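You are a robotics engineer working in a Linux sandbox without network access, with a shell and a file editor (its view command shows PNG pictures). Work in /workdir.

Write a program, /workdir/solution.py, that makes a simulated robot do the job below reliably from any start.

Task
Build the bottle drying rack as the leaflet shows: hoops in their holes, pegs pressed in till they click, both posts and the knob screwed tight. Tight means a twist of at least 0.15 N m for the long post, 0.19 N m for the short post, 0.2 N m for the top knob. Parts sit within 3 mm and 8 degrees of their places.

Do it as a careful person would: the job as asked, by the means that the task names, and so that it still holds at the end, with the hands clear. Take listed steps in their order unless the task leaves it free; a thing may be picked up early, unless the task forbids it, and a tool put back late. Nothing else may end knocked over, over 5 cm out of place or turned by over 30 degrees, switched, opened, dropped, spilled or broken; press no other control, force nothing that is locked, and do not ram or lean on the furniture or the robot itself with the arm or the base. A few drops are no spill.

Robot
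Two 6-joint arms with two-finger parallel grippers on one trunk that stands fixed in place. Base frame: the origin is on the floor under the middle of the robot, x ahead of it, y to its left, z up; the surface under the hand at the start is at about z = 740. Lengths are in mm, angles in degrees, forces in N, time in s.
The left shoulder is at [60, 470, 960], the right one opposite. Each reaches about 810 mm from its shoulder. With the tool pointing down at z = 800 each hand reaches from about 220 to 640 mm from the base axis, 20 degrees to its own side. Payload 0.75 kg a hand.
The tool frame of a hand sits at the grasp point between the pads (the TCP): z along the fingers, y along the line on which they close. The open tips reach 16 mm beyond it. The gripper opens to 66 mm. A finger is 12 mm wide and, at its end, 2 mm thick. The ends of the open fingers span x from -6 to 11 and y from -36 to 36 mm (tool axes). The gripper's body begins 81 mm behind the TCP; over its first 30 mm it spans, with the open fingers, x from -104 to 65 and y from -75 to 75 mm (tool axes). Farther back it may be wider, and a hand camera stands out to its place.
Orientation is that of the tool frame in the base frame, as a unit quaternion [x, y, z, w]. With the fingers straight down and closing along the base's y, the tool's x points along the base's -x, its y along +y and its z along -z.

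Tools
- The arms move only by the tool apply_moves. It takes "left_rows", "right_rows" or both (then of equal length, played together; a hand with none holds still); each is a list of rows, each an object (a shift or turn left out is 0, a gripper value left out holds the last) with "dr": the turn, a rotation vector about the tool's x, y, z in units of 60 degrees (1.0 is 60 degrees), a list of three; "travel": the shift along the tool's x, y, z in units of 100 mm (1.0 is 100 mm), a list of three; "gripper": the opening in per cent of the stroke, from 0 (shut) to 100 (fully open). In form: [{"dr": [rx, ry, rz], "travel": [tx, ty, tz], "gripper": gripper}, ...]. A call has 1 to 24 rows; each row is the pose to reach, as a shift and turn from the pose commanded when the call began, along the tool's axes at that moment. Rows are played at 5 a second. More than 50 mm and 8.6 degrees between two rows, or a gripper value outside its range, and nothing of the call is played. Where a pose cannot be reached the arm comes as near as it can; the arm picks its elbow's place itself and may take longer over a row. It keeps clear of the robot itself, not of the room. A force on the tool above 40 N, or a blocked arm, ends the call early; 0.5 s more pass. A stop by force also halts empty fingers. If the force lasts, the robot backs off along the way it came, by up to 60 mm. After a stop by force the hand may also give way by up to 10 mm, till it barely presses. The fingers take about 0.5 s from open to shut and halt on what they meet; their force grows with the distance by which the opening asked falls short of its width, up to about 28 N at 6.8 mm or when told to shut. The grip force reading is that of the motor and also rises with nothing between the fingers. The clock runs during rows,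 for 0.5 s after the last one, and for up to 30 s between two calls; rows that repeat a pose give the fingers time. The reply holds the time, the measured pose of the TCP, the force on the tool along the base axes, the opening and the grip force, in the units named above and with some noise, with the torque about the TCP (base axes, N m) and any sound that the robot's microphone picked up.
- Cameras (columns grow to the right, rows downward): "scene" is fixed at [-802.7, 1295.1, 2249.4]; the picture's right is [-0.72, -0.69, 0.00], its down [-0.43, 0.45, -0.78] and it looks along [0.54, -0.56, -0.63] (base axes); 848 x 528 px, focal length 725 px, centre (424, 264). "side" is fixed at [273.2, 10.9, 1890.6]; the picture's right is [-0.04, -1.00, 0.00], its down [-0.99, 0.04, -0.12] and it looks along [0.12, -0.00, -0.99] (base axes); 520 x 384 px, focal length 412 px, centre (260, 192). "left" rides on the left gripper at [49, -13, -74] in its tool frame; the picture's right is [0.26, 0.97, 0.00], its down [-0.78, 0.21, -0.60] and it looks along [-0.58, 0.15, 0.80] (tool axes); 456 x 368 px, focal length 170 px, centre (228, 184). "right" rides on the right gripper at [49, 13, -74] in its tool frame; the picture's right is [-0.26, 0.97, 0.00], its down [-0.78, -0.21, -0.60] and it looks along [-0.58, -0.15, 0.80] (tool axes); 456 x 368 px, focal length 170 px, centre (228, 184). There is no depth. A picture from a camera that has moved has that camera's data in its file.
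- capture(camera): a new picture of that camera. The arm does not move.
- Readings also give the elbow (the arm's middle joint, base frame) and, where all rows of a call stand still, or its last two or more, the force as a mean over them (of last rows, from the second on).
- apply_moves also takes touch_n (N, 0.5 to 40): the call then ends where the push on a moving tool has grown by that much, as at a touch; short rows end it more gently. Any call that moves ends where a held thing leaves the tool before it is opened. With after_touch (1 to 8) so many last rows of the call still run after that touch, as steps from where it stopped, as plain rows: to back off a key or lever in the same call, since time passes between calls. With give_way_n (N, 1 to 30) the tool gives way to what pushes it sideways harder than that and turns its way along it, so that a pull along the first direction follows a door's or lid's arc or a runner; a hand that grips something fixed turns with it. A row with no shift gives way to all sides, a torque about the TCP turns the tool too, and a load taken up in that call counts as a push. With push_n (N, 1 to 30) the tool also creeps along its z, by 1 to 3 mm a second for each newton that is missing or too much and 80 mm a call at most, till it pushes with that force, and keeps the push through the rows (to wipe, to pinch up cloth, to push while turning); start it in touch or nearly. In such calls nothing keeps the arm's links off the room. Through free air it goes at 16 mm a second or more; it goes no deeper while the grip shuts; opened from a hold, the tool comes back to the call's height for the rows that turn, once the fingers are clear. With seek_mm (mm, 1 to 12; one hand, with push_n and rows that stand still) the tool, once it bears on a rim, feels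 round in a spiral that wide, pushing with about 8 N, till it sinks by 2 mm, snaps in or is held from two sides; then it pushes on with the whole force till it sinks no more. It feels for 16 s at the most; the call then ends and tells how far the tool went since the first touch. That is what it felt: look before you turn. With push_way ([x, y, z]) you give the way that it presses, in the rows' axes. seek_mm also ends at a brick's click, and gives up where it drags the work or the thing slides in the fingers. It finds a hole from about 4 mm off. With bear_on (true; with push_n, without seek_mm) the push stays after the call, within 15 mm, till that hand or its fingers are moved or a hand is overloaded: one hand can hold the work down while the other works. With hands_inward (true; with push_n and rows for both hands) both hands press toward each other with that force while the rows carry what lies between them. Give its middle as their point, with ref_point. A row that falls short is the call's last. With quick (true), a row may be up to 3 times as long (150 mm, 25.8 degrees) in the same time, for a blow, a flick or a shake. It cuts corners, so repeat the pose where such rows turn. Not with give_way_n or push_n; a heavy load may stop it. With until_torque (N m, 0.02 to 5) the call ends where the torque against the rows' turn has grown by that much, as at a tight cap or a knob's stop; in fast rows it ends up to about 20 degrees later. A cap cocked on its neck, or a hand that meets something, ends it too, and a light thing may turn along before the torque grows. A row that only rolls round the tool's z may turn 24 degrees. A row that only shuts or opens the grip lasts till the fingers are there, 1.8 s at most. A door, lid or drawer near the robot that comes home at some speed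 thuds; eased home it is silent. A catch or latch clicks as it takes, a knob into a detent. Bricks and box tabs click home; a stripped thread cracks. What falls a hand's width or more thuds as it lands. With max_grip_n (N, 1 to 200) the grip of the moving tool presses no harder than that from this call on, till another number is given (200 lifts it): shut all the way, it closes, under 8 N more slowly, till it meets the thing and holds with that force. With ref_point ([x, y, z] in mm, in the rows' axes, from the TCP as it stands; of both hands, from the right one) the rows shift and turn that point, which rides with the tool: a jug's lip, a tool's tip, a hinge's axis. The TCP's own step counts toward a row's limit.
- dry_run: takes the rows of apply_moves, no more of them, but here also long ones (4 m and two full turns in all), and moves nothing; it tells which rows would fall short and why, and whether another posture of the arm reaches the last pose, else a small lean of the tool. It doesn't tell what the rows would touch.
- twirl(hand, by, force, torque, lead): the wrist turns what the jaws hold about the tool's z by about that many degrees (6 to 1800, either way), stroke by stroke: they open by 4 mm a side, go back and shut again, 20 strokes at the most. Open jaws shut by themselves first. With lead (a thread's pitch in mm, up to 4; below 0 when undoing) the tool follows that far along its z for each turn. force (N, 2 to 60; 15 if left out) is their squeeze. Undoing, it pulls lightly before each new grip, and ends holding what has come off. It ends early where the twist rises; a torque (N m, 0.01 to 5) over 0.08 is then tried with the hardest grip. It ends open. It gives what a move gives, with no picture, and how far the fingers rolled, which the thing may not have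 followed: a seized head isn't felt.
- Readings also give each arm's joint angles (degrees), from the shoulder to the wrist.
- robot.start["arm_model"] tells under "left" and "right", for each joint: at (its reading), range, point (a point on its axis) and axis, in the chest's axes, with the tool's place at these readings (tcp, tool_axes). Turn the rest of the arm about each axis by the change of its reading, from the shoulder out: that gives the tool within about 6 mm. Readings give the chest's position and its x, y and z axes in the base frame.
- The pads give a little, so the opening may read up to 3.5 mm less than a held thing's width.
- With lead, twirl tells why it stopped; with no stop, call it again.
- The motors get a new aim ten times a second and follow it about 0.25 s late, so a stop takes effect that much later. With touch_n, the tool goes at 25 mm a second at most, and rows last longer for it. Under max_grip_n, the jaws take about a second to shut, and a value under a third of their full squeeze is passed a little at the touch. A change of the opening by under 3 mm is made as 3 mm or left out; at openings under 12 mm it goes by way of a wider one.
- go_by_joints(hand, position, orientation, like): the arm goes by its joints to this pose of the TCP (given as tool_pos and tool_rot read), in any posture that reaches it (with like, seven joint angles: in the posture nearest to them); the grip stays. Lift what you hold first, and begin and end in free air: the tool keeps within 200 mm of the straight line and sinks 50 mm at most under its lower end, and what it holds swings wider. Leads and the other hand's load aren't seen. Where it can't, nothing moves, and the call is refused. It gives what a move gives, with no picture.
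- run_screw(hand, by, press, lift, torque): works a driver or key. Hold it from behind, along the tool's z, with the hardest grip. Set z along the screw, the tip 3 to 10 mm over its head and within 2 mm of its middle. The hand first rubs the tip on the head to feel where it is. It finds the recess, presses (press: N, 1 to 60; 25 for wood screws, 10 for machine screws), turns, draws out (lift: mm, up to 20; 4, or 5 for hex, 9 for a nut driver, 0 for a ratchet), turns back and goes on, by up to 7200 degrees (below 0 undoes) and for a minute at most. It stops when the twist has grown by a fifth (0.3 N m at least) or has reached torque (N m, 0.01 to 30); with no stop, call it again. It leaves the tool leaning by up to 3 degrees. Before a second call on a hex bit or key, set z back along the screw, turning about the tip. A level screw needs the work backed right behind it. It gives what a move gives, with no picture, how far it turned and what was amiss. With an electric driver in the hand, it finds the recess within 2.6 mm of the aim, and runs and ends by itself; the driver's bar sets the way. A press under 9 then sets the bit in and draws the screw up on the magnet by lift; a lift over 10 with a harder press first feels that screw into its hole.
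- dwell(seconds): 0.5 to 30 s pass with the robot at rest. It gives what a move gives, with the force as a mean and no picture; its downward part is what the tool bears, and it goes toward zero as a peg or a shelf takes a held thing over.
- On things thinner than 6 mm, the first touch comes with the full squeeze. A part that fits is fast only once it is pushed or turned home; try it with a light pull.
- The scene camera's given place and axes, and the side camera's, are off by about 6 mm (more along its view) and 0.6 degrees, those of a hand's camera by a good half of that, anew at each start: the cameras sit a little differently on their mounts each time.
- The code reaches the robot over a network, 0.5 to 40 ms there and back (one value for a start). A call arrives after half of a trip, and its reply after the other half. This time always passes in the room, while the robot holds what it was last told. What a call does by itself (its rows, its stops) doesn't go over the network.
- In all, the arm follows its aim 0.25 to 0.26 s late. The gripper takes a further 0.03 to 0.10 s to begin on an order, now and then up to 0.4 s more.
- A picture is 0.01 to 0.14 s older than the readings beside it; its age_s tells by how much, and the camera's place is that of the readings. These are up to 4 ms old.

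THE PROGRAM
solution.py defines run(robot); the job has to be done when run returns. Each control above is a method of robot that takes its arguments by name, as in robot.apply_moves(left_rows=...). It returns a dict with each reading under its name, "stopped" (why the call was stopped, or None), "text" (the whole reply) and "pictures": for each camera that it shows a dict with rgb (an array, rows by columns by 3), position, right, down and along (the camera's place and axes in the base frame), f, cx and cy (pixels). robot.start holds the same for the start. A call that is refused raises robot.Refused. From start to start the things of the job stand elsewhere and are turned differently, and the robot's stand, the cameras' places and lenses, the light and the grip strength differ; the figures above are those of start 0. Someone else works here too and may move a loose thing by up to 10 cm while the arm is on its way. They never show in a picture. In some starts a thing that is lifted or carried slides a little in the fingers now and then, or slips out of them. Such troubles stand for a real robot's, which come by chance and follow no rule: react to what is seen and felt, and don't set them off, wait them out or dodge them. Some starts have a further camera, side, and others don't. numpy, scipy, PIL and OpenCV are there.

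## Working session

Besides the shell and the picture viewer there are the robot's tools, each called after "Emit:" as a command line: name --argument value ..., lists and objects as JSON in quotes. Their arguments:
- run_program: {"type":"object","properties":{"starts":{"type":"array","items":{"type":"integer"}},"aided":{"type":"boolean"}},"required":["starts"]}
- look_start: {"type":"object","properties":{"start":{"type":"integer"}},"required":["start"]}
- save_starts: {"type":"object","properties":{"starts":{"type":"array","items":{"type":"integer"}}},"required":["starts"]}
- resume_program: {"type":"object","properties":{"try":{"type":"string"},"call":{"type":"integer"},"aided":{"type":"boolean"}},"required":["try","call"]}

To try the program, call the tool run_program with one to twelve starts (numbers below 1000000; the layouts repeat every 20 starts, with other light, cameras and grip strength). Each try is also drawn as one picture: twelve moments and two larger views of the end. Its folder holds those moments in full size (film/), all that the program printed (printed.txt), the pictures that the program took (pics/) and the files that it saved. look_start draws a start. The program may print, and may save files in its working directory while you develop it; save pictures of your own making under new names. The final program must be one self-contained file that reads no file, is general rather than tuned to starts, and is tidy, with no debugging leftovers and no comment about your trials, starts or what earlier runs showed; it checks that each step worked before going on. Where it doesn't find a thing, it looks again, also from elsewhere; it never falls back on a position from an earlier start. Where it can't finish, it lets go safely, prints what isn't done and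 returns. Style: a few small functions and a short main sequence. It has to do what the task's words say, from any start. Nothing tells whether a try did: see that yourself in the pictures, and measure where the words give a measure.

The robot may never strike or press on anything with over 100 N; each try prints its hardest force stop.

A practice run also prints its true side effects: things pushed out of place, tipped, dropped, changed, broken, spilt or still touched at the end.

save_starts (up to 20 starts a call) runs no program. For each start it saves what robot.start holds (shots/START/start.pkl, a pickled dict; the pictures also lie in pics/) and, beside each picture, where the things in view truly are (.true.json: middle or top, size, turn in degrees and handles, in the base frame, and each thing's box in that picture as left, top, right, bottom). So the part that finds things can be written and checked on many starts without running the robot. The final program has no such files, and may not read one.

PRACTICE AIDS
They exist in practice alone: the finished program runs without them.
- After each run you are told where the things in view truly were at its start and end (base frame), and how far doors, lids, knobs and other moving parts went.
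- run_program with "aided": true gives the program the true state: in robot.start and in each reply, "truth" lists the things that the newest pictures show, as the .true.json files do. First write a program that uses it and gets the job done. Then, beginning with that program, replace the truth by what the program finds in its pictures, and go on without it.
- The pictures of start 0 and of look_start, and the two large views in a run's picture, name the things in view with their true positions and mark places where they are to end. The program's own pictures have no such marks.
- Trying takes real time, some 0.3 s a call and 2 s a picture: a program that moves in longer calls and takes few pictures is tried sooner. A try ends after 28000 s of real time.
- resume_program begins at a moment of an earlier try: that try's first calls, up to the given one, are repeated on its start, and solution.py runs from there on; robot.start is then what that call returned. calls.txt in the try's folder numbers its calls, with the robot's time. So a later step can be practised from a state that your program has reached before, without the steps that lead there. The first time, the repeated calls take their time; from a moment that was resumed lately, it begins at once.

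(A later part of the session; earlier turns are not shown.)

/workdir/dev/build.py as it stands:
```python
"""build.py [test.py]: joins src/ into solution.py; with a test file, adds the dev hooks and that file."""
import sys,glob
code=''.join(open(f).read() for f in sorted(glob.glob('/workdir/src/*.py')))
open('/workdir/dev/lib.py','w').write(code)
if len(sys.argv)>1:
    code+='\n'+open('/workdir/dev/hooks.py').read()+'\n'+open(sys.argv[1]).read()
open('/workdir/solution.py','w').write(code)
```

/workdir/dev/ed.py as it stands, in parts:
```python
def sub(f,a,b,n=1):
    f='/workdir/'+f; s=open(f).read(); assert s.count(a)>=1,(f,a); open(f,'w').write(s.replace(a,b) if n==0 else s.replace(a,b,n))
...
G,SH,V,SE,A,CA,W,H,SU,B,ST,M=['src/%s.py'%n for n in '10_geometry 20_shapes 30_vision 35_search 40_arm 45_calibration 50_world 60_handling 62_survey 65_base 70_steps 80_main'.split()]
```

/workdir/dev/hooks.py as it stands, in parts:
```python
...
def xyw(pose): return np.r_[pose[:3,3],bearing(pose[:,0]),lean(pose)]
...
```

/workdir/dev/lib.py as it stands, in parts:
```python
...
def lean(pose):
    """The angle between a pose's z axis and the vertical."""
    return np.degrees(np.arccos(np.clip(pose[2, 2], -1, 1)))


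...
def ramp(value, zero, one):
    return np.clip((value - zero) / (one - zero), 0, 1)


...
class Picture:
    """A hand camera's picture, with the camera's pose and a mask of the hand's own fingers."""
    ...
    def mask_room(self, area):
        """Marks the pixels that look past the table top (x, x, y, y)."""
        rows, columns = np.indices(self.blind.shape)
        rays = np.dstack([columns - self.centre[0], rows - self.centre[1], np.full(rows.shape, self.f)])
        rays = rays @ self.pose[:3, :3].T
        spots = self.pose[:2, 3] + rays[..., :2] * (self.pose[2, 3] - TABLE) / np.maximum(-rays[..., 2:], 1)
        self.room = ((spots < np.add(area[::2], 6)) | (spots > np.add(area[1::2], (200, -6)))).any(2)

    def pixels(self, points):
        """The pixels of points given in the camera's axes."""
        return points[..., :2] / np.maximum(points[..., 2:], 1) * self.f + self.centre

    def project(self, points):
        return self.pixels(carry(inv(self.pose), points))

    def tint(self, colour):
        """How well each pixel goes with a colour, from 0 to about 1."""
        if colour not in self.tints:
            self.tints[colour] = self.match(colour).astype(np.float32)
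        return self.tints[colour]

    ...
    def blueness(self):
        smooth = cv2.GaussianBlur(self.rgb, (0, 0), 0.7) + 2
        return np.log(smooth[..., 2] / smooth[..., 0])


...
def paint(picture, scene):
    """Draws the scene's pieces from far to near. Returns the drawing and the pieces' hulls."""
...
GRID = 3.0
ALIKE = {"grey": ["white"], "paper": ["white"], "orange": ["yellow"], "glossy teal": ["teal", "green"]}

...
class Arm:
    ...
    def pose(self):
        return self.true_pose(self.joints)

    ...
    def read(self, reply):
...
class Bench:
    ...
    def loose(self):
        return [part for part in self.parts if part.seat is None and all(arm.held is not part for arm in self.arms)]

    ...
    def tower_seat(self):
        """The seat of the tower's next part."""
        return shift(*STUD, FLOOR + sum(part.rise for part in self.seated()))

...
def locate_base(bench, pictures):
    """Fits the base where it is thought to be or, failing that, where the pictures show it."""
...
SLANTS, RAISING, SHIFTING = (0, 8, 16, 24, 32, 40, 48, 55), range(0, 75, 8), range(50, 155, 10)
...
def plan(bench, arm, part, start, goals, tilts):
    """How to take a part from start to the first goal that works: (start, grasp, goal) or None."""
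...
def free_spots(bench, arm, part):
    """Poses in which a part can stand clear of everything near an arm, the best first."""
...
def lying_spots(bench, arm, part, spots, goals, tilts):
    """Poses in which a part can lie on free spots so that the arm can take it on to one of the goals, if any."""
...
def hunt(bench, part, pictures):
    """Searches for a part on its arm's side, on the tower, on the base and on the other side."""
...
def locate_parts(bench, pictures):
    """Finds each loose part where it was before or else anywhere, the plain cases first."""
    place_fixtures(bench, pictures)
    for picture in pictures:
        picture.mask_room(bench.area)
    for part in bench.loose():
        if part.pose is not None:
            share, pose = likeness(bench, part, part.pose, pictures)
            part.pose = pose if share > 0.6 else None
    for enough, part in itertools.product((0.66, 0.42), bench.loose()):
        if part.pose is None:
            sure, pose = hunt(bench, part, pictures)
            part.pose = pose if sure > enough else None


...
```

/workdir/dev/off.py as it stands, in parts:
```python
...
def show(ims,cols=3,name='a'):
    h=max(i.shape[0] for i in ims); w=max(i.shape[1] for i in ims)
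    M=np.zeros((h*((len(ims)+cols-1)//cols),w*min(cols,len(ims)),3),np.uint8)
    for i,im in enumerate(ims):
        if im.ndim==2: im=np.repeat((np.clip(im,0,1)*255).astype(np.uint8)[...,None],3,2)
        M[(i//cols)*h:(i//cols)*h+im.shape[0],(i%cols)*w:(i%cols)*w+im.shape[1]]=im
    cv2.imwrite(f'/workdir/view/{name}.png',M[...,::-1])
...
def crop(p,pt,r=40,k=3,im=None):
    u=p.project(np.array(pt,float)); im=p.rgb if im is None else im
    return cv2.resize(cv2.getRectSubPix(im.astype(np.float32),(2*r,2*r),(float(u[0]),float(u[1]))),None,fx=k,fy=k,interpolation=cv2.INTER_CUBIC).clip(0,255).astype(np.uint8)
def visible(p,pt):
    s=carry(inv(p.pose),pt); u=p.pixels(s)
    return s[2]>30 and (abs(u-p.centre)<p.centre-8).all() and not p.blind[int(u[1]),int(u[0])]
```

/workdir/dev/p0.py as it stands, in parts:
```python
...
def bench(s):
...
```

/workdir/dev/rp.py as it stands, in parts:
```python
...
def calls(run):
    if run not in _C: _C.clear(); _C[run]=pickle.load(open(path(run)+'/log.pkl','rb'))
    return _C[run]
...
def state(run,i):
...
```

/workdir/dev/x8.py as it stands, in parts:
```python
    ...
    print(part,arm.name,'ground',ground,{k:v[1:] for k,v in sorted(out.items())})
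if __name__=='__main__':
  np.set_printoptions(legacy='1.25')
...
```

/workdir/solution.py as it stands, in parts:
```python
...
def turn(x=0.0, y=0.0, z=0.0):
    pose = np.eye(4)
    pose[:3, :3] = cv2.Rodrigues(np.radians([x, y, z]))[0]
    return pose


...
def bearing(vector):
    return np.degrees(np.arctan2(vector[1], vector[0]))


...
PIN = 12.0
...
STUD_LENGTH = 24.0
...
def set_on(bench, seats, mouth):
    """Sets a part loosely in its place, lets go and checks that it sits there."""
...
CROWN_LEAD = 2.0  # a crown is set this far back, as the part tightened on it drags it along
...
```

```bash
cd /workdir && cat src/70_steps* src/80_main*; cat dev/hooks.py dev/t0.py dev/x6.py dev/rp.py dev/ed.py
```

```text
# ------------------------------------------------------------------ putting parts in place

# Aims round a seat, along and across the pads. The camera judges depth, which lies along them, least well.
NUDGES = [(0, 0), (.6, 0), (2, 0), (-1.6, 0), (3.4, 0), (0, 1.5), (0, -1.5), (-3, 0)]


def over(bench, arm, seat, height):
    """The hand's pose in which the held part is that high over its seat."""
    return shift(z=height) @ bench.base.pose @ seat @ arm.grasp


def clearance(bench, arm, seat):
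    """How high the held part's foot is over its seat."""
    return (arm.pose @ inv(arm.grasp) - bench.base.pose @ seat)[2, 3]


def next_seats(bench, parts, slots):
    """For each of these like parts that is still loose, the free slot farthest from the left arm."""
    taken = [part.seat[:2, 3] for part in bench.seated()]
    seats = [shift(*slot, FLOOR) for slot in slots if all(norm(place - slot) > 10 for place in taken)]
    seats.sort(key=lambda seat: norm((bench.base.pose @ seat)[:3, 3] - bench.left.shoulder))
    return {part: seats[-1] for part in parts if part.seat is None}


def seat_as_held(bench, arm, seats, tilts):
    """The seat of the part that is already in a hand, turned to suit the grip. If none does, it is laid down."""
    part = arm.held
    if part in seats and 180 - lean(arm.grasp) < max(tilts) + 25:
        goal = bench.base.pose @ seats[part]
        _, goal = best_turn(arm, part, goal, arm.grasp, surroundings(bench, part, goal))
        if goal is not None:
            return inv(bench.base.pose) @ goal
    lay_down(bench, arm)
    raise Trouble(f"the {part} cannot be set as it is held")


def take(bench, part, seat, tilts):
    """Picks a part up so that it can be set, after bringing it near if need be. Returns (arm, seat) or None."""
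    for _ in range(3):
        for arm in bench.arms_for(part):
            way = plan(bench, arm, part, part.pose, [bench.base.pose @ seat], tilts)
            if way:
                part.pose, grasp, goal = way
                seat = inv(bench.base.pose) @ goal
                pick(bench, arm, part, grasp)
                return arm, seat
        if not bring_near(bench, part, [bench.base.pose @ seat]):
            break
    return None


def fetch(bench, seats, tilts):
    """Gets one of the parts in hand. Returns the arm, and the part's seat turned to suit the grip."""
    def order(part):
        return lean(part.pose) < 45, part.middle[2], -norm(part.place - bench.left.shoulder)

    for arm in bench.arms:
        if arm.held:
            return arm, seat_as_held(bench, arm, seats, tilts)
    seen = sorted((part for part in seats if part.pose is not None), key=order)
    for _ in range(6):
        for part in seen:
            taken = take(bench, part, seats[part], tilts)
            if taken:
                return taken
        if not any(make_room(bench, part) for part in seen):
            break
    raise Trouble(f"no {next(iter(seats))} is {'to be had' if seen else 'to be seen'}")


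def pecks(bench, arm, seat, mouth, pushes):
    """Tries the held part again and again at the mouth of its seat, which lies that high over it.

    A push is a force and a twist in degrees. Yields after each how high the part stays.
    A hoop is measured beside its sockets, as its feet do not show against them.
    """
    aside = 20 * (arm.held in bench.hoops) * np.sign(carry(inv(bench.base.pose @ seat), arm.shoulder)[0])
    for nudge in NUDGES:
        travel(bench, arm, over(bench, arm, seat @ shift(aside), mouth + 20))
        check_grip(bench, arm, glance(bench, arm, bench.base))
        arm.glide(over(bench, arm, seat, mouth + 7), pace=6)
        picture = glance(bench, arm, bench.base)
        if not aside:
            check_grip(bench, arm, picture)
        aim = over(bench, arm, seat, mouth)
        nudged = shift(*carry(turn(z=bearing(aim[:, 1]) + 90), (*nudge, 0)))
        arm.settle(shift(z=3) @ nudged @ aim, within=1.2)
        arm.push(shift(z=-3) @ nudged @ aim)
        for force, twist in pushes:
            arm.press(nudged @ over(bench, arm, seat @ turn(z=twist), mouth), force)
            yield clearance(bench, arm, seat)
        arm.glide(shift(z=15) @ arm.pose, pace=6)
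    raise Trouble(f"the {arm.held} does not go in")


def lower(bench, arm, seat, mouth, pushes):
    for height in pecks(bench, arm, seat, mouth, pushes):
        if height < mouth - 4:
            return


def misfit(bench, part, seat, pictures):
    """How the pictures show a part shifted and turned from its seat, as a pose, or None if they do not."""
    place = bench.base.pose @ seat
    seen = Thing(part.name, part.shape, place)
    share, length = fit(pictures, bench.scene(part) + [seen], about(seen, (1, 1, 2, 3, 3, 5)), [bench.base],
                        (8, 6, 4, 3, 2, 2), STEADY)[seen]
    return inv(place) @ seen.pose if share > 0.4 and length > 15 else None


def set_on(bench, seats, mouth):
    """Sets a part loosely in its place, lets go and checks that it sits there."""
    arm, seat = fetch(bench, seats, SLANTS)
    part = arm.held
    lower(bench, arm, seat, mouth, [(4, 0), (6, 0), (5, 3.5), (5, -3.5)])
    arm.push(over(bench, arm, seat, -2))
    let_go(arm)
    error = misfit(bench, part, seat, [glance(bench, arm, bench.base)])
    if error is None or norm(error[:3, 3]) > 5 or lean(error) > 8 or abs(bearing(error[:, 0])) > 4:
        raise Trouble(f"the {part} does not sit in its place")
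    part.seat = seat @ turn(z=bearing(error[:, 0]))


def set_hoop(bench):
    arrange(bench, (1, .25, .25))
    set_on(bench, next_seats(bench, bench.hoops, HOOP_SLOTS), PIN)


def pinch(bench, hoop, error):
    """Takes a leaning hoop by its top and stands it upright in its sockets."""
    place = bench.base.pose @ hoop.seat
    room, options = surroundings(bench, hoop, place), []
    for arm, (cost, grasp) in itertools.product(bench.arms, grasps(hoop, SLANTS)):
        effort, variant = best_turn(arm, hoop, place, grasp, room)
        if variant is not None and hoop.width(grasp) == hoop.grips[0].width:
            options.append((cost + effort, arm, inv(bench.base.pose) @ variant @ grasp))
    if not options:
        raise Trouble("a hoop leans and no hand gets to it")
    _, arm, grasp = min(options, key=lambda option: option[0])
    aside = (hoop.seat @ error - hoop.seat)[:3] @ (inv(hoop.seat) @ grasp)[:, 3]
    approach(bench, arm, bench.base, shift(*aside) @ grasp, hoop.width(inv(hoop.seat) @ grasp) + JAW_ROOM)
    arm.grip(0)
    arm.settle(bench.base.pose @ grasp)
    let_go(arm)


def straighten_hoops(bench):
    """Looks at the hoops, which have play in their sockets, and pinches those that lean."""
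    while any(hoop.seat is None for hoop in bench.hoops):
        set_hoop(bench)
    for _ in range(4):
        middle = carry(bench.base.pose, (*HOOP_SLOTS[1], 0))
        arm, pictures = min(bench.arms, key=lambda arm: norm(middle - arm.shoulder)), []
        for roll in (-40, 40):
            travel(bench, arm, view_pose(arm, middle, 270, roll), STROKE)
            pictures.append(glance(bench, arm, bench.base))
        errors = {hoop: misfit(bench, hoop, hoop.seat, pictures) for hoop in bench.hoops}
        for hoop, error in errors.items():
            if error is None:
                hoop.seat = None
                raise Trouble("a hoop has left its sockets")
        leaning = [hoop for hoop, error in errors.items() if abs(carry(error, hoop.middle)[0]) > 2.4]
        if not leaning:
            return
        pinch(bench, leaning[0], errors[leaning[0]])
    raise Trouble("a hoop does not stand upright")


def press_peg(bench):
    """Presses a peg into its socket till it clicks."""
    arrange(bench, (0, 1, .7))
    orange, green = (next_seats(bench, bench.pegs[colour], slots) for colour, slots in PEG_SLOTS.items())
    arm, seat = fetch(bench, orange | green, SLANTS)
    peg, snaps = arm.held, arm.snaps
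    lower(bench, arm, seat, PIN, [(4, 0), (7, 0), (10, 0)])
    for force in range(10, 30, 3):
        arm.press(over(bench, arm, seat, 0), force)
        if arm.snaps > snaps:
            peg.seat, peg.carrier = seat, bench.base
            return let_go(arm)
        if clearance(bench, arm, seat) < -7:
            break
    raise Trouble(f"the {peg} does not click")


# ------------------------------------------------------------------ the tower

WRIST = 150.0  # how far the wrist rolls each way
TIGHT = {"long post": 0.15, "short post": 0.19, "top knob": 0.2}  # N m
WRIST_FRICTION = 0.07
CROWN_LEAD = 2.0  # a crown is set this far back, as the part tightened on it drags it along


def set_crown(bench, crown):
    arrange(bench, (0, 0, 1))
    set_on(bench, {crown: bench.tower_seat() @ turn(z=CROWN_LEAD)}, STUD_LENGTH)
    crown.carrier = bench.base


def seen_height(bench, arm):
    """The height of the held part's foot as the camera sees it against the base, lifted or not."""
    picture = arm.look()
    fit([picture], bench.scene(), {}, [bench.base], (12, 9, 6, 4, 3, 2, 2), (6, 6, 6, 2, 2, 2))
    return (picture.pose @ inv(arm.mount) @ inv(arm.grasp))[2, 3]


def is_fast(bench, arm):
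    """Pulls lightly at the held part. If it is fast, it stays or the base comes along."""
    start, height = arm.pose, seen_height(bench, arm)
    arm.play([shift(z=7) @ start] * 3)
    if seen_height(bench, arm) > height + 3:
        return False
    arm.play([start] * 2)
    return True


def start_thread(bench, part):
    """Sets a post or the knob on its stud and turns it, till it has taken the thread."""
    arrange(bench, (0, 0, 1))
    arm, seat = fetch(bench, {part: bench.tower_seat()}, (0,))
    seat = seat @ turn(z=WRIST / 2 + arm.posture(over(bench, arm, seat, 0))[5])
    for _ in pecks(bench, arm, seat, 13 if part is bench.posts[0] else STUD_LENGTH - HUB, [(4, 0)]):
        part.seat, foot = seat, shift(*(arm.pose @ inv(arm.grasp))[:3, 3])
        arm.play([shift(z=angle / 180) @ foot @ turn(z=angle) @ inv(foot) @ arm.pose
                  for angle in np.linspace(0, -1.5 * WRIST, 30)], force=2)
        arm.relax()
        if is_fast(bench, arm):
            return let_go(arm)
        part.seat = None


def stroke(bench, part):
    """Takes hold of a part on its thread and turns it on. Returns the twist it bears in the end."""
    arm, hold, width = bench.right, part.grips[0].height, part.grips[0].width
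    place = carry(bench.base.pose @ part.seat, (0, 0, hold + 1))
    grasp = inv(bench.base.pose) @ shift(*place) @ downward(arm.heading(place))
    travel(bench, arm, bench.base.pose @ grasp @ shift(z=-30), width + JAW_ROOM)
    glance(bench, arm, bench.base)
    arm.roll(-WRIST)
    arm.settle(bench.base.pose @ grasp @ turn(z=-WRIST))
    arm.grip(0)
    if not arm.holds(width):
        part.seat = None
        raise Moved(part)
    twists, held = [], arm.opening
    if arm.roll(2 * WRIST - 10, until_torque=0.15):
        for _ in range(8):
            arm.move(np.tile([0, 0, 0, 0, 0, 5.0], (3, 1)))
            twists.append(arm.twist - WRIST_FRICTION)
            if sum(twists[-2:]) > 0.66 or arm.joints[5] > 163 or arm.opening < held - 2:
                break
    let_go(arm)
    arm.roll(-arm.joints[5])
    return np.mean(twists[-3:] or 0.0)


def screw_on(bench, part):
    """Screws a post or the knob down, stroke by stroke, till it is tight."""
    if part.seat is None:
        start_thread(bench, part)
    twists, tight = [0.0], TIGHT[part.name]
    for _ in range(11):
        twists.append(stroke(bench, part))
        firm = sum(twist > tight / 2 for twist in twists)
        if max(twists) > tight + (0.02 if firm > 1 else 0.07) or firm == 4:
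            break
    if max(twists) < tight / 2:
        part.seat = None
        raise Trouble(f"the {part} has not taken its thread")
    if max(twists) < tight:
        print(f"Not sure: the fingers slip on the {part} at {max(twists):.2f} N m")
    part.carrier = bench.base


# ------------------------------------------------------------------ the job

ATTEMPTS = 6
MISHAPS = (Trouble, ValueError, LookupError, TypeError, cv2.error)  # a useless picture can upset a fit


def back_off(bench, arm):
    """Gets a hand clear of the work. It keeps a loose part that it still holds."""
    if arm.held and arm.held.seat is None and arm.holds(arm.width):
        arm.relax()
        arm.glide(raised(arm, arm.pose, arm.pose[2, 3] + 30), pace=7)
    elif arm.held or arm.pose[2, 3] < TABLE + 245:
        let_go(arm)
    park(bench, arm)


def recover(bench, attempt):
    """Takes stock after a mishap. A part in hand gets a second try before it is laid down."""
    for arm in sorted(bench.arms, key=lambda arm: arm.pose[2, 3]):
        back_off(bench, arm)
    for arm in bench.arms:
        if arm.held:
            view_base(bench, arm, ELSEWHERE[attempt % len(ELSEWHERE)][3])
            if attempt % 3:
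                return
            lay_down(bench, arm)
            park(bench, arm)
    look_round(bench, attempt - 1)


def persist(bench, step, *details):
    """Does a step, and does it again after each mishap."""
    for arm in bench.arms:
        arm.mishaps.clear()
    for attempt in range(ATTEMPTS):
        try:
            if attempt and bench.area:
                recover(bench, attempt)
            return step(bench, *details)
        except MISHAPS as trouble:
            print(f"{step.__name__}: {trouble}")
            for arm in bench.arms:
                arm.mishaps.append(arm.joints)
    raise Trouble(f"{step.__name__} failed {ATTEMPTS} times")


def stand_down(bench, arm):
    """Leaves a hand empty and clear of the rack."""
    for _ in range(ATTEMPTS):
        try:
            back_off(bench, arm)
            if not arm.held:
                return
            lay_down(bench, arm)
        except MISHAPS as trouble:
            print(f"stand_down: {trouble}")


def build(bench):
    persist(bench, survey)
    persist(bench, count_parts)
    for _ in HOOP_SLOTS:
        persist(bench, set_hoop)
    persist(bench, straighten_hoops)
    for _ in itertools.chain(*PEG_SLOTS.values()):
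        persist(bench, press_peg)
    for post, crown in zip(bench.posts, bench.crowns):
        persist(bench, screw_on, post)
        persist(bench, set_crown, crown)
    persist(bench, screw_on, bench.knob)
    persist(bench, straighten_hoops)


def run(robot):
    bench = Bench(robot)
    try:
        build(bench)
    except MISHAPS as trouble:
        print(f"Not done: {trouble}. Not in place: {[part for part in bench.parts if part.seat is None]}")
    for arm in sorted(bench.arms, key=lambda arm: arm.pose[2, 3]):
        stand_down(bench, arm)
import pickle, time, traceback, sys
np.set_printoptions(precision=1,suppress=True,linewidth=200)
_LOGF=[None]; _R=[None]; _DEPTH=[0]
def log(*a):
    if _LOGF[0] is None: _LOGF[0]=open('log.txt','w')
    r=_R[0]
    print('%4d %5.0f'%(len(r.calls)-1,r.t) if r else '',' '*_DEPTH[0],*a,file=_LOGF[0],flush=True)
class Rec:
    """records calls"""
    def __init__(s,robot):
        s._r=robot; s.start=robot.start; s.Refused=robot.Refused; s.calls=[('start',{},robot.start)]; s.truth=robot.start.get('truth'); s.t=0; s.known={}; _R[0]=s
    def __getattr__(s,n):
        def f(**k):
            r=getattr(s._r,n)(**k); s.calls.append((n,k,r)); s.t=r.get('t',s.t)
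            if r.get('truth'): s.truth=r['truth']
            h=[l for l in r.get('text','').split('\n') if 'heard' in l]
            h+=[l[-90:] for l in r.get('text','').split('\n') if 'out of reach' in l]
            if h or r.get('stopped'): log('!!',h,r.get('stopped'))
            return r
        return f
    def save(s): pickle.dump(s.calls,open('log.pkl','wb'))
def xyw(pose): return np.r_[pose[:3,3],bearing(pose[:,0]),lean(pose)]
def _spy(name,before=None,after=None,cls=None):
    f=getattr(cls,name) if cls else globals()[name]
    def g(*a,**k):
        t0=time.process_time()
        if before: m=before(*a,**k); m is None or log(name,m)
        _DEPTH[0]+=1
        try: r=f(*a,**k)
        except Trouble as e:
            _DEPTH[0]-=1
            if not hasattr(e,'told'): e.told=1; log('TROUBLE in',name,e)
            raise
        _DEPTH[0]-=1
        if after:
            m=after(r,*a,**k); dt=time.process_time()-t0
            m is None or log(name,'->',m,'cpu%.0f'%dt if dt>4 else '')
        return r
    g.__name__=name
    if cls: setattr(cls,name,g)
    else: globals()[name]=g
def _tr(name): return [(t['centre'],t['yaw'],t['tilt']) for t in (_R[0].truth or []) if name.split()[-1] in t['name'] and name.split()[0] in t['name']]
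def _near(bench,part):
    c=[t for t in _tr(part.name)]
    return min(c,key=lambda t:norm(np.subtract(t[0][:2],part.place[:2]))) if c and part.pose is not None else c
def _st(a): return 'F %s T %.2f open %.1f'%(a.force,a.twist,a.opening)
_fit=fit; _last={'fit':''}
def fit(pictures,scene,loose,*a,**k):
    b={t:t.pose for t in loose}; r=_fit(pictures,scene,loose,*a,**k)
    _last['fit']=' '.join('%s %.2f/%d d%s'%(t.name,*r[t],np.r_[t.pose[:3,3]-b[t][:3,3],norm(to_six(inv(b[t])@t.pose)[3:])]) for t in loose)
    return r
_glance=glance
def glance(*a,**k):
    try: return _glance(*a,**k)
    finally: log('glance',_last.get('fit'))
_seat={}
def _err(a):
    if not a.held or 'seat' not in _seat: return ''
    return 'foot %s'%((a.pose@inv(a.grasp))[:3,3]-(_seat['bench'].base.pose@_seat['seat'])[:3,3])
def _pk(bench,arm,seat,*a): _seat.update(bench=bench,seat=seat); return arm.held.name
def snap(B):
    T=[B.base,B.leaflet,B.mat,B.insert,*B.parts]
    return dict(poses=[t.pose for t in T],seats=[p.seat for p in B.parts],area=B.area,arms={a.name:(a.offsets,a.mount,a.cast,B.parts.index(a.held) if a.held else None,a.grasp) for a in (B.left,B.right)})
_S={}; _B=[None]
_spy('__init__',lambda b,r:_B.__setitem__(0,b),None,Bench)
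_spy('look',lambda a:_S.__setitem__(len(_R[0].calls),snap(_B[0])),None,Arm)
_spy('locate_parts',None,lambda r,b,P:'%s base %s'%([(p.name,None if p.pose is None else xyw(p.pose).round()) for p in b.loose() if p.pose is None or lean(p.pose)>10],xyw(b.base.pose)))
_spy('best_pulls',None,lambda r,b,n:(n,xyw(b.base.pose),overreach(b,flat(b.base.place),flat(b.base.pose[:,0])),len(r)))
_spy('drag',lambda b,a,g,m:(a.name,carry(g,(3,0,12)),np.round(m),'tilt %.0f'%(180-lean(g))),lambda r,b,a,g,m:(xyw(b.base.pose),_last['fit'],_tr('rack base')))
_spy('pick',lambda b,a,p,g:(a.name,p.name,xyw(p.pose),'tilt %.0f'%(180-lean(g)),g[:3,3].round()),lambda r,b,a,p,g:_st(a))
_spy('grip',lambda a,o:None if o else ('tips',carry(a.pose,[(3,a.opening/2,16),(3,-a.opening/2,16)])[:,2]),None,Arm)
_spy('bring_near',None,lambda r,b,p,*a,**k:(p.name,r) if p.pose is not None and lean(p.pose)>45 or r else None)
_spy('pecks',_pk)
def _crowns():
    b=_tr('rack base')
    return b and [(n[0],wrap(t[1]-b[0][1],90)) for n in('yellow crown','blue crown') for t in _tr(n) if t[0][2]>860]
def _hoops(): return [t[2] for t in _tr('hoop')]
_spy('misfit',None,lambda r,b,p,s,P:(p.name,s[0,3],None if r is None else (to_six(r),'mid %.1f'%carry(r,p.middle)[0]),_last['fit'].split()[-5 if 0 else len(p.name.split())],_hoops() if 'hoop' in p.name else _crowns()))
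_spy('pinch',lambda b,h,e:h.seat[0,3])
_spy('let_go',lambda a:(_err(a),_st(a)) if a.held and a.held.seat is not None else None)
_spy('play',None,lambda r,a,P,*x,**k:(_err(a),_st(a)) if a.held and a.held.seat is not None else None,Arm)
_spy('move',None,lambda r,a,S,*x,**k:'step q6 %.0f '%a.joints[5]+_st(a) if len(S)==3 and S[0][5]==5 else None,Arm)
_spy('seen_height',None,lambda r,b,a:'%.1f'%(r-(a.pose@inv(a.grasp))[2,3]))
_spy('is_fast',None,lambda r,b,a:r)
_spy('hunt',None,lambda r,b,p,P:None if r[0]>.66 and lean(r[1])<10 else (p.name,'%.2f'%r[0],r[1] is None or xyw(r[1]).round(),_tr(p.name)))
_spy('stroke',None,lambda r,b,p:'%.2f'%r)
_spy('push',lambda a,g:_err(a),lambda r,a,g:_err(a)+_st(a),Arm)
_spy('press',None,lambda r,a,g,f:'%g '%f+_err(a)+_st(a),Arm)
_g=[0]
_spy('check_grip',lambda b,a,p:_g.__setitem__(0,a.grasp),lambda r,b,a,p:(_last['fit'],'slid',to_six(_g[0]@inv(a.grasp))[[0,1,2]],'%.0f'%lean(_g[0]@inv(a.grasp))))
_spy('put_down',lambda b,a,p:xyw(p),lambda r,b,a,p:'done')
_spy('roll',None,lambda r,a,ang,*x,**k:'%.0f %s q6 %.0f '%(ang,r,a.joints[5])+_err(a)+_st(a) if k else None,Arm)
_spy('travel'); _spy('plan',None,lambda r,*a:'none' if r is None else None)
_spy('recover',lambda b,n:n,lambda r,b,n:'ok')
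_spy('screw_on',lambda b,p:p.name,lambda r,b,p:(_B[0].right.look() and _tr(p.name),_crowns(),_tr('rack base')))
for _n in ('set_hoop','press_peg','set_crown','start_thread','survey','count_parts','straighten_hoops'): _spy(_n,None,lambda r,*a:'ok')
_run=run
def run(robot):
    robot=Rec(robot)
    try: _run(robot); log('END')
    except Exception: log(traceback.format_exc()); print('CRASH')
    finally: robot.save(); pickle.dump(_S,open('snaps.pkl','wb'))
from rp import *
run=sys.argv[1]; C=calls(run)
for lo,hi in ((558,590),(590,618),(618,646)):
    idx=[i for i in range(lo,hi) if C[i][0]=='capture']
    B,_,_=state(run,idx[-1]); P=[]
    for i in idx:
        a=B.left if C[i][1]['camera']=='left' else B.right
        a.read(next(c[2] for c in C[i::-1] if a.name+'_tool_pos' in c[2])); P.append(Picture(C[i][2]['pictures'][a.name],a))
    part=B.crowns[0]; part.pose=None; t=time.time()
    locate_base(B,P); locate_parts(B,P); 
    print(part.pose is not None and (carry(part.pose,(0,0,15)),lean(part.pose),part.pose[:3,2]*100),time.time()-t, hunt(B,part,P)[0])
    if part.pose is not None:
        for tilts in (SLANTS,RAISING):
            w=plan(B,B.right,part,part.pose,[B.base.pose@B.tower_seat()],tilts); print(w and (180-lean(w[1]),180-lean(w[0]@w[1])))
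show([draw(p,B.scene()) for p in P[:6]])
"""replays a run with its own code and keeps the state at each capture; state(run, call) gives it in today's lib"""
from off import *
import os,types
def path(run): return glob.glob(f'/workdir/runs/{run}')[0]
_C={}
def calls(run):
    if run not in _C: _C.clear(); _C[run]=pickle.load(open(path(run)+'/log.pkl','rb'))
    return _C[run]
def snap(B):
    T=[B.base,B.leaflet,B.mat,B.insert,*B.parts]
    return dict(poses=[t.pose for t in T],seats=[p.seat for p in B.parts],area=B.area,arms={a.name:(a.offsets,a.mount,a.cast,B.parts.index(a.held) if a.held else None,a.grasp) for a in (B.left,B.right)})
def snaps(run):
    f=path(run)+'/snaps.pkl'
    if not os.path.exists(f):
        C=calls(run); M=types.ModuleType('m'); os.chdir('/tmp'); exec(open(path(run)+'/solution.py').read(),M.__dict__); S={}; box=[]
        init=M.Bench.__init__
        def keep(s,r): init(s,r); box.append(s)
        M.Bench.__init__=keep; M.Rec.save=lambda s:None
        class R:
            start=C[0][2]; Refused=KeyError; i=0
            def __getattr__(s,n):
                def g(**k):
                    s.i+=1; assert C[s.i][0]==n
                    if n=='capture': S[s.i]=snap(box[0])
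                    return C[s.i][2]
                return g
        M.run(R()); pickle.dump(S,open(f,'wb'))
    return pickle.load(open(f,'rb'))
def state(run,i):
    C=calls(run); s=snaps(run)[i]
    class R: start=C[0][2]
    B=Bench(R); B.area=s['area']
    for t,p in zip([B.base,B.leaflet,B.mat,B.insert,*B.parts],s['poses']): t.pose=p
    for p,seat in zip(B.parts,s['seats']):
        if seat is not None: p.seat=seat; p.carrier=p if p in B.hoops else B.base
    for a in B.arms:
        a.offsets,a.mount,a.cast,h,a.grasp=s['arms'][a.name]; a.held=None if h is None else B.parts[h]; a.width=a.held and a.held.width(a.grasp); a.read(next(c[2] for c in C[i::-1] if a.name+'_tool_pos' in c[2]))
    a=B.left if C[i][1]['camera']=='left' else B.right
    p=Picture(C[i][2]['pictures'][a.name],a); p.n=i; p.truth=C[i][2].get('truth')
    return B,a,p
def sub(f,a,b,n=1):
    f='/workdir/'+f; s=open(f).read(); assert s.count(a)>=1,(f,a); open(f,'w').write(s.replace(a,b) if n==0 else s.replace(a,b,n))
def cut(f,a,b,new):
    f='/workdir/'+f; s=open(f).read(); i=s.index(a); j=s.index(b,i+1) if b else len(s); open(f,'w').write(s[:i]+new+s[j:])
G,SH,V,SE,A,CA,W,H,SU,B,ST,M=['src/%s.py'%n for n in '10_geometry 20_shapes 30_vision 35_search 40_arm 45_calibration 50_world 60_handling 62_survey 65_base 70_steps 80_main'.split()]
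```

```bash
cd /workdir/dev && cat off.py | head -60; awk '$1>=370 && $1<=420' ../runs/029_start273/log.txt | cut -c1-200 | head -30; awk '$1>=450 && $1<=495' ../runs/029_start283/log.txt | cut -c1-200 | head -30
```

```text
"""offline helpers"""
import sys,pickle,time,glob; sys.path.insert(0,'/workdir/dev')
from lib import *
import lib
np.set_printoptions(precision=1,suppress=True,linewidth=200)
def load(run):
    C=pickle.load(open(glob.glob(f'/workdir/runs/{run}*/log.pkl')[0] if not run.endswith('.pkl') else run,'rb'))
    class R: start=C[0][2]
    global B; B=lib.B=Bench(R); A={'left':B.left,'right':B.right}; P=[]; truth={}
    for i,(n,k,r) in enumerate(C):
        if 'left_tool_pos' in r:
            for a in A.values(): a.read(r)
        if n=='capture' and k['camera'] in A:
            a=A[k['camera']]; p=Picture(r['pictures'][a.name],a); p.n=i; p.truth=r.get('truth'); P.append(p)
    return C,A,P
def draw(p,scene,k=2,edges=False):
    im=cv2.resize(p.rgb.astype(np.uint8),None,fx=k,fy=k,interpolation=cv2.INTER_CUBIC)
    for (t,c),(pts,pl,nr) in outline(p,scene,set(scene)).items():
        miss,clear=find_edges(p,c,pl,nr,2)
        for q,m,cl in zip(pl,miss,clear):
            cv2.circle(im,tuple(np.round(((q+.5)*k-.5)*16).astype(int)),10,(255,0,255) if cl and abs(m)<1 else (255,0,0),-1,cv2.LINE_AA,4)
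    cs,_=cv2.findContours(cv2.resize(p.blind.astype(np.uint8),None,fx=k,fy=k,interpolation=cv2.INTER_NEAREST),cv2.RETR_LIST,cv2.CHAIN_APPROX_NONE)
    cv2.drawContours(im,cs,-1,(0,255,255),1)
    cv2.putText(im,str(getattr(p,'n','')),(3,14),0,.5,(255,255,0),1)
    return im
def show(ims,cols=3,name='a'):
    h=max(i.shape[0] for i in ims); w=max(i.shape[1] for i in ims)
    M=np.zeros((h*((len(ims)+cols-1)//cols),w*min(cols,len(ims)),3),np.uint8)
    for i,im in enumerate(ims):
        if im.ndim==2: im=np.repeat((np.clip(im,0,1)*255).astype(np.uint8)[...,None],3,2)
        M[(i//cols)*h:(i//cols)*h+im.shape[0],(i%cols)*w:(i%cols)*w+im.shape[1]]=im
    cv2.imwrite(f'/workdir/view/{name}.png',M[...,::-1])
def xyw(pose): return np.r_[pose[:3,3],bearing(pose[:,0]),lean(pose)]
def calibrated(run):
    C,A,P=load(run); base=B.base; views=[]
    for p in P:
        if sum(v.arm is p.arm for v in views)<6 and sight_base(p,base) is not None: views.append(p)
    B.fingers={a:sight_fingers(a,[p for p in views if p.arm is a]) for a in A.values()}
    solve_offsets(views,B.fingers,[base])
    for p in P: p.place()
    return C,A,P,base
def truths(C,name): return [t for t in C[0][2]['truth'] if t['name']==name]
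def crop(p,pt,r=40,k=3,im=None):
    u=p.project(np.array(pt,float)); im=p.rgb if im is None else im
    return cv2.resize(cv2.getRectSubPix(im.astype(np.float32),(2*r,2*r),(float(u[0]),float(u[1]))),None,fx=k,fy=k,interpolation=cv2.INTER_CUBIC).clip(0,255).astype(np.uint8)
def visible(p,pt):
    s=carry(inv(p.pose),pt); u=p.pixels(s)
    return s[2]>30 and (abs(u-p.centre)<p.centre-8).all() and not p.blind[int(u[1]),int(u[0])]
 370   630  press_peg -> ok 
 370   630  screw_on long post
 370   630    pick ('right', 'long post', array([ 471.5, -300.7,  745.5,   25.1,    0.2]), 'tilt 0', array([ 0.,  0., 87.]))
 374   640     glance long post 0.96/99 d[-0.7 -1.   0.1  0.9]
 376   642     glance long post 0.99/217 d[0.1 0.2 0.  0.5]
 378   645     grip ('tips', array([815.5, 815.5]))
 380   648    pick -> F [ 0.2  1.4 -2.1] T 0.02 open 24.5 
 380   648    pecks long post
 381   652     SABOTAGE long post [ 349. -132.  880.]
 382   653     grip ('tips', array([864.9, 866.2]))
 383   655    TROUBLE in travel dropped
 383   655  recover 1
 416   710    hunt -> ('long post', '0.39', array([ 689.,  216.,  753., -167.,   93.]), [([373.0, -62.0, 770.0], -9.0, 90)]) cpu16
 416   710    hunt -> ('long post', '0.39', array([ 689.,  216.,  753., -167.,   93.]), [([373.0, -62.0, 770.0], -9.0, 90)]) cpu15
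 416   710   locate_parts -> [('long post', None), ('short post', array([ 307., -568.,  752.,  167.,   88.]))] base [ 375.7  -26.   739.5 -124.8    0.6] cpu35
 416   710  recover -> ok cpu36
 416   710  screw_on long post
 416   710   TROUBLE in start_thread no long post is to be seen
 416   710  recover 2
 451   755     glance long post 0.97/213 d[0.1 0.  0.1 0.8]
 452   757     grip ('tips', array([814., 814.]))
 454   760    pick -> F [ 0.5 -0.2 -3. ] T -0.05 open 24.8 
 454   760    pecks long post
 455   764     SABOTAGE long post [ 415. -173.  874.]
 456   766     grip ('tips', array([858.4, 858.2]))
 457   767    TROUBLE in travel dropped
 457   767  recover 1
 490   823    hunt -> ('long post', '0.38', array([773.,  91., 740.,   0.,   0.]), [([418.0, -177.0, 816.0], 4.0, 0)]) cpu21
 490   823    hunt -> ('long post', '0.38', array([773.,  91., 740.,   0.,   0.]), [([418.0, -177.0, 816.0], 4.0, 0)]) cpu19
 490   823   locate_parts -> [('long post', None), ('short post', array([ 289., -559.,  754.,  109.,   90.]))] base [375.4 -45.4 740.2 -99.9   0.2] cpu43
 490   823  recover -> ok cpu44
 490   823  screw_on long post
 490   823   TROUBLE in start_thread no long post is to be seen
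 490   823  recover 2
```

```bash
cd /workdir/dev && cat > x11.py <<'E'
from rp import *
def pics(run,lo,hi):
    C=calls(run); idx=[i for i in range(lo,hi) if C[i][0]=='capture']
    B,_,_=state(run,idx[-1]); P=[]
    for i in idx:
        a=B.left if C[i][1]['camera']=='left' else B.right
        a.read(next(c[2] for c in C[i::-1] if a.name+'_tool_pos' in c[2])); P.append(Picture(C[i][2]['pictures'][a.name],a)); P[-1].n=i
    locate_base(B,P)
    for p in P: p.mask_room(B.area)
    return B,P
if __name__=='__main__':
  ims=[]
  for run,lo,hi,pt in (('029_start273',385,417,(373,-62,770)),('029_start283',460,491,(418,-177,816))):
    B,P=pics(run,lo,hi)
    for p in [p for p in P if visible(p,pt)][:4]:
        ims+=[crop(p,pt,50,3),crop(p,pt,50,3,p.tint('grey')*255)[...,None].repeat(3,2)]
        u=p.project(np.array(pt,float)).astype(int); print(p.n,p.arm.name,p.rgb[u[1],u[0]],(p.blueness()-p.arm.cast)[u[1],u[0]].round(2),p.arm.cast)
        m=(paint(p,[B.base])[0]==0); print(np.median(p.rgb[m],0),'%.2f'%np.median((p.blueness()-p.arm.cast)[m]))
  show(ims,4)
E
python3 x11.py
```

```text
393 right [172. 174. 181.] -0.09 0.14260892570018768
[207. 206. 207.] -0.14
395 right [126. 129. 137.] -0.07 0.14260892570018768
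[211. 209. 211.] -0.14
397 right [144. 148. 155.] -0.07 0.14260892570018768
[210. 209. 211.] -0.14
401 right [118. 122. 126.] -0.09 0.14260892570018768
[201. 198. 197.] -0.15
467 right [109. 114. 116.] -0.06 0.11734303086996078
[209. 210. 200.] -0.15
469 right [71. 69. 62.] -0.23 0.11734303086996078
[200. 200. 191.] -0.16
473 right [66. 64. 59.] -0.22 0.11734303086996078
[168. 168. 161.] -0.16
475 right [74. 71. 64.] -0.26 0.11734303086996078
[215. 217. 212.] -0.13
```

View /workdir/view/a.png

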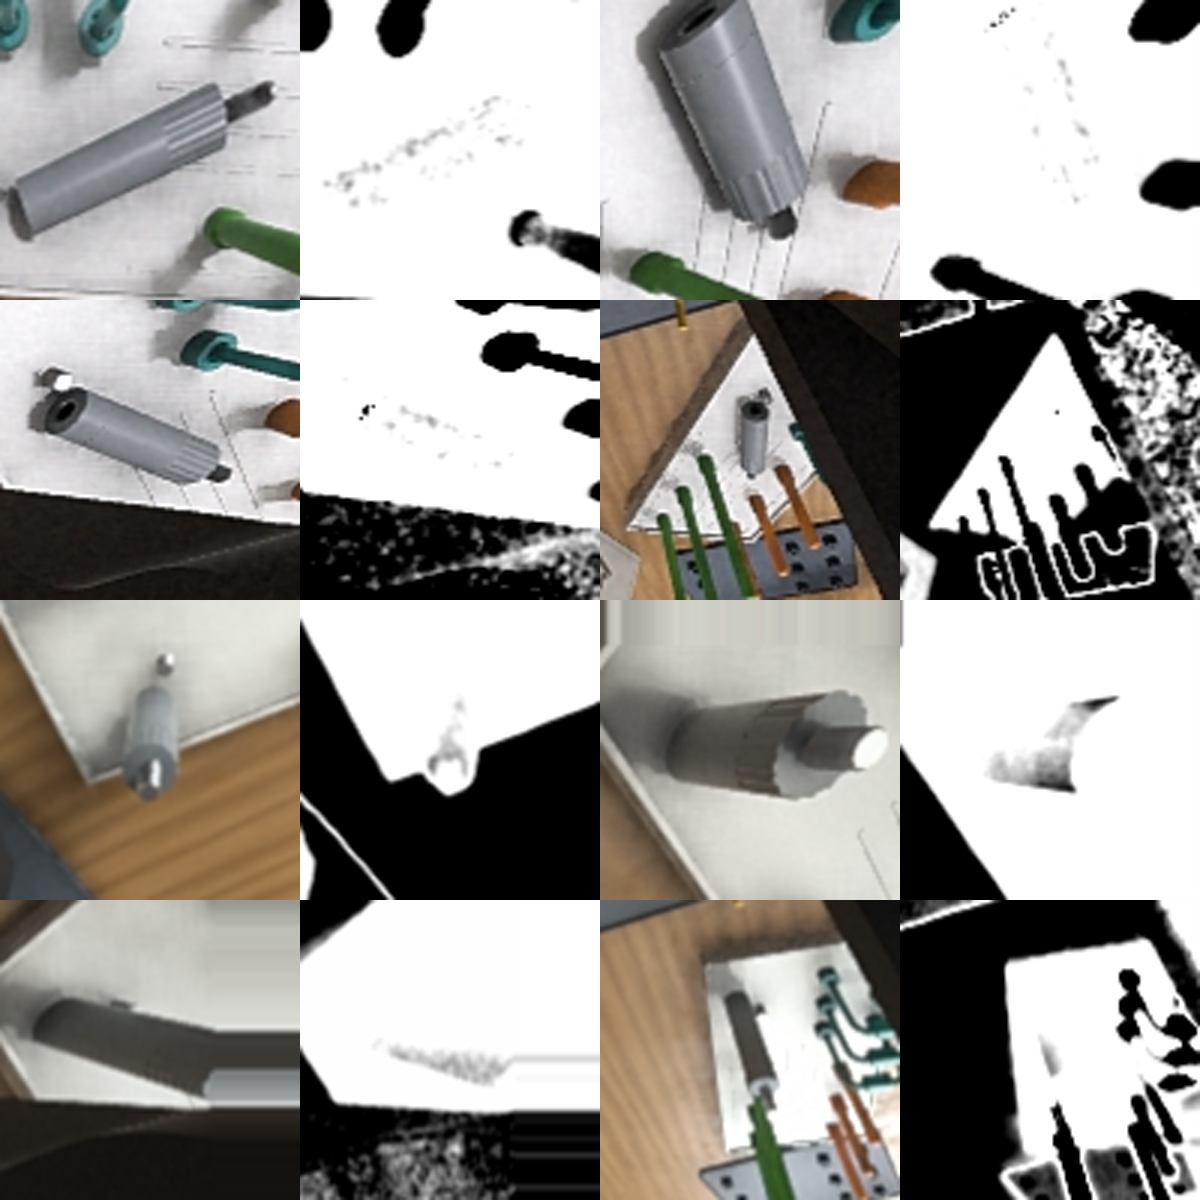

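```bash
cd /workdir/dev && grep -n "short post" ../runs/029_start273/log.txt | cut -c1-220 | head -8; grep -n "short post" ../runs/029_start283/log.txt | cut -c1-220 | head -5
cat > e.py <<'E'
from ed import *
sub(V,'''    def pixels(self, points):
        """The pixels''','''    def mask_base(self, base):
        """Takes the white base out of the grey tint. It has the hue of a post, but is brighter."""
        inside = (paint(self, [base])[0] >= 0) & ~self.blind
        if inside.any():
            light = self.hsv[..., 2] / np.median(self.hsv[inside, 2])
            self.tint("grey")[inside] *= ramp(light[inside], .88, .72)

    def pixels(self, points):
        """The pixels''')
sub(SE,'"grey": ["white"], ','')
sub(SU,'''        picture.mask_room(bench.area)
''','''        picture.mask_room(bench.area)
        picture.mask_base(bench.base)
''')
E
python3 e.py && cd .. && python3 dev/build.py dev/t0.py && cd dev && cat > x12.py <<'E'
from x11 import *
for run,lo,hi,pt in (('029_start273',385,417,(373,-62,770)),('029_start283',460,491,(418,-177,816))):
    B,P=pics(run,lo,hi); t=time.time(); part=B.posts[0]; part.pose=None
    locate_parts(B,P); print([(p.name,p.pose is not None and xyw(p.pose).round()) for p in B.loose()],time.time()-t)
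    print(hunt(B,part,P)[0])
    if part.pose is not None:
        w=plan(B,B.right,part,part.pose,[B.base.pose@B.tower_seat()],(0,)); print(w and (180-lean(w[1]),180-lean(w[0]@w[1])))
        w=plan(B,B.right,part,part.pose,free_spots(B,B.right,part),RAISING); print(w and (180-lean(w[1]),180-lean(w[0]@w[1])))
        sp=free_spots(B,B.right,part)
        w=plan(B,B.right,part,part.pose,lying_spots(B,B.right,part,sp,sp,RAISING),SHIFTING); print(w and (180-lean(w[1]),180-lean(w[0]@w[1])))
E
python3 x12.py
```

```text
1:  47    84    hunt -> ('short post', '0.81', array([ 308., -567.,  753.,  177.,   89.]), [([353.0, -567.0, 753.0], -6.0, 90)]) cpu5
2:  47    84   locate_parts -> [('short post', array([ 308., -567.,  753.,  177.,   89.]))] base [390.6 -37.2 740.  -79.    0. ] cpu25
92: 208   388   locate_parts -> [('orange peg', array([368.,  56., 765., 143.,  92.])), ('short post', array([ 307., -568.,  752.,  176.,   90.]))] base [ 375.6  -26.3  739.4 -124.8    0.3] cpu9
247: 416   710   locate_parts -> [('long post', None), ('short post', array([ 307., -568.,  752.,  167.,   88.]))] base [ 375.7  -26.   739.5 -124.8    0.6] cpu35
254: 444   785   locate_parts -> [('long post', None), ('short post', array([ 307., -568.,  753.,  150.,   89.]))] base [ 375.7  -26.1  739.9 -124.8    0.7] cpu34
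261: 472   860   locate_parts -> [('long post', None), ('short post', array([ 307., -567.,  755.,   28.,   91.]))] base [ 375.8  -25.9  739.7 -124.8    0.6] cpu31
268: 500   934   locate_parts -> [('long post', None), ('short post', array([ 307., -568.,  753.,   53.,   90.]))] base [ 375.6  -26.1  739.6 -124.8    0.6] cpu33
2:  47    85    hunt -> ('short post', '0.80', array([ 289., -559.,  753.,  147.,   91.]), [([326.0, -581.0, 753.0], -30.0, 90)]) cpu6
4:  47    85   locate_parts -> [('short post', array([ 289., -559.,  753.,  147.,   91.]))] base [495.1 -55.6 740.   92.4   0. ] cpu56
298: 490   823   locate_parts -> [('long post', None), ('short post', array([ 289., -559.,  754.,  109.,   90.]))] base [375.4 -45.4 740.2 -99.9   0.2] cpu43
305: 518   898   locate_parts -> [('long post', array([540., 302., 759., -86.,  93.])), ('short post', array([ 290., -559.,  756.,  -41.,   89.]))] base [375.4 -45.6 740.3 -99.9   0.2] cpu34
315: 546   974    hunt -> ('short post', '0.51', array([ 289., -561.,  752.,  -32.,   87.]), [([326.0, -581.0, 753.0], -30.0, 90)]) cpu21
[('yellow crown', array([ 386., -318.,  746.,   27.,    0.])), ('blue crown', array([ 350., -439.,  745.,   -0.,    2.])), ('top knob', array([ 469., -451.,  745.,   -1.,    0.])), ('long post', array([ 362., -132.,  766.,  -42.,   91.])), ('short post', array([ 307., -568.,  752.,  166.,   88.]))] 5.950855016708374
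0.7665763807779702
None
None
(np.float64(100.0), np.float64(9.148433406521747))
[('yellow crown', array([ 389., -358.,  747.,   47.,    1.])), ('blue crown', array([ 402., -482.,  746.,    0.,    2.])), ('top knob', array([ 532., -477.,  747.,   -2.,    0.])), ('long post', array([ 415., -173.,  757.,   -1.,    0.])), ('short post', array([ 289., -559.,  754.,  110.,   90.]))] 3.853379487991333
0.7547813883929142
(np.float64(0.0), np.float64(0.03488201441771821))
(np.float64(0.0), np.float64(0.03488201441771821))
(np.float64(90.0), np.float64(90.03182720007811))
```

```bash
cd /workdir/dev && cat > e.py <<'E'
from ed import *
sub(ST,'''def set_on(bench, seats, mouth):
    """Sets a part loosely in its place, lets go and checks that it sits there."""''','''def set_on(bench, seats, mouth, askew):
    """Sets a part loosely in its place, lets go and checks that it sits there, at most that askew."""''')
sub(ST,'abs(bearing(error[:, 0])) > 4:','abs(bearing(error[:, 0])) > askew:')
sub(ST,'HOOP_SLOTS), PIN)','HOOP_SLOTS), PIN, askew=7)')
sub(ST,'turn(z=CROWN_LEAD)}, STUD_LENGTH)','turn(z=CROWN_LEAD)}, STUD_LENGTH, askew=4)')
E
python3 e.py && cd .. && cat dev/t5.py && python3 dev/build.py dev/t5.py && python3 -m pyflakes solution.py 2>&1 | head
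```

```text
ATTEMPTS=5
_sab={}
_travel0=travel
def travel(bench,arm,goal,*a,**k):
    if 'rng' not in _sab:
        r=_sab['rng']=np.random.default_rng(int(abs(sum(_R[0].start['right_joint angles']))*10)+int(_R[0].start['pictures']['left']['rgb'].sum()%1000))
        _sab['todo']=[r.choice(['hoop','orange peg','green peg']),r.choice(['yellow crown','blue crown']),r.choice(['long post','short post','top knob'])]
    if arm.held and arm.held.name in _sab['todo']:
        _sab['todo'].remove(arm.held.name); share=_sab['rng'].uniform(.45,1)
        def run(poses,gripper=None):
            del arm.run
            arm.play(poses[:int(len(poses)*share)+1]); log('SABOTAGE',arm.held.name,arm.pose[:3,3].round()); arm.grip(60); arm.grip(0)
            raise Trouble('dropped')
        arm.run=run
    return _travel0(bench,arm,goal,*a,**k)
_persist=persist
def persist(bench,step,*d):
    try: return _persist(bench,step,*d)
    except Trouble:
        if step.__name__ not in('set_hoop','press_peg','straighten_hoops'): raise
        log('SABOTAGE','skip',step.__name__)
        for arm in sorted(bench.arms,key=lambda arm:arm.pose[2,3]): stand_down(bench,arm)
python3.13: No module named pyflakes
```

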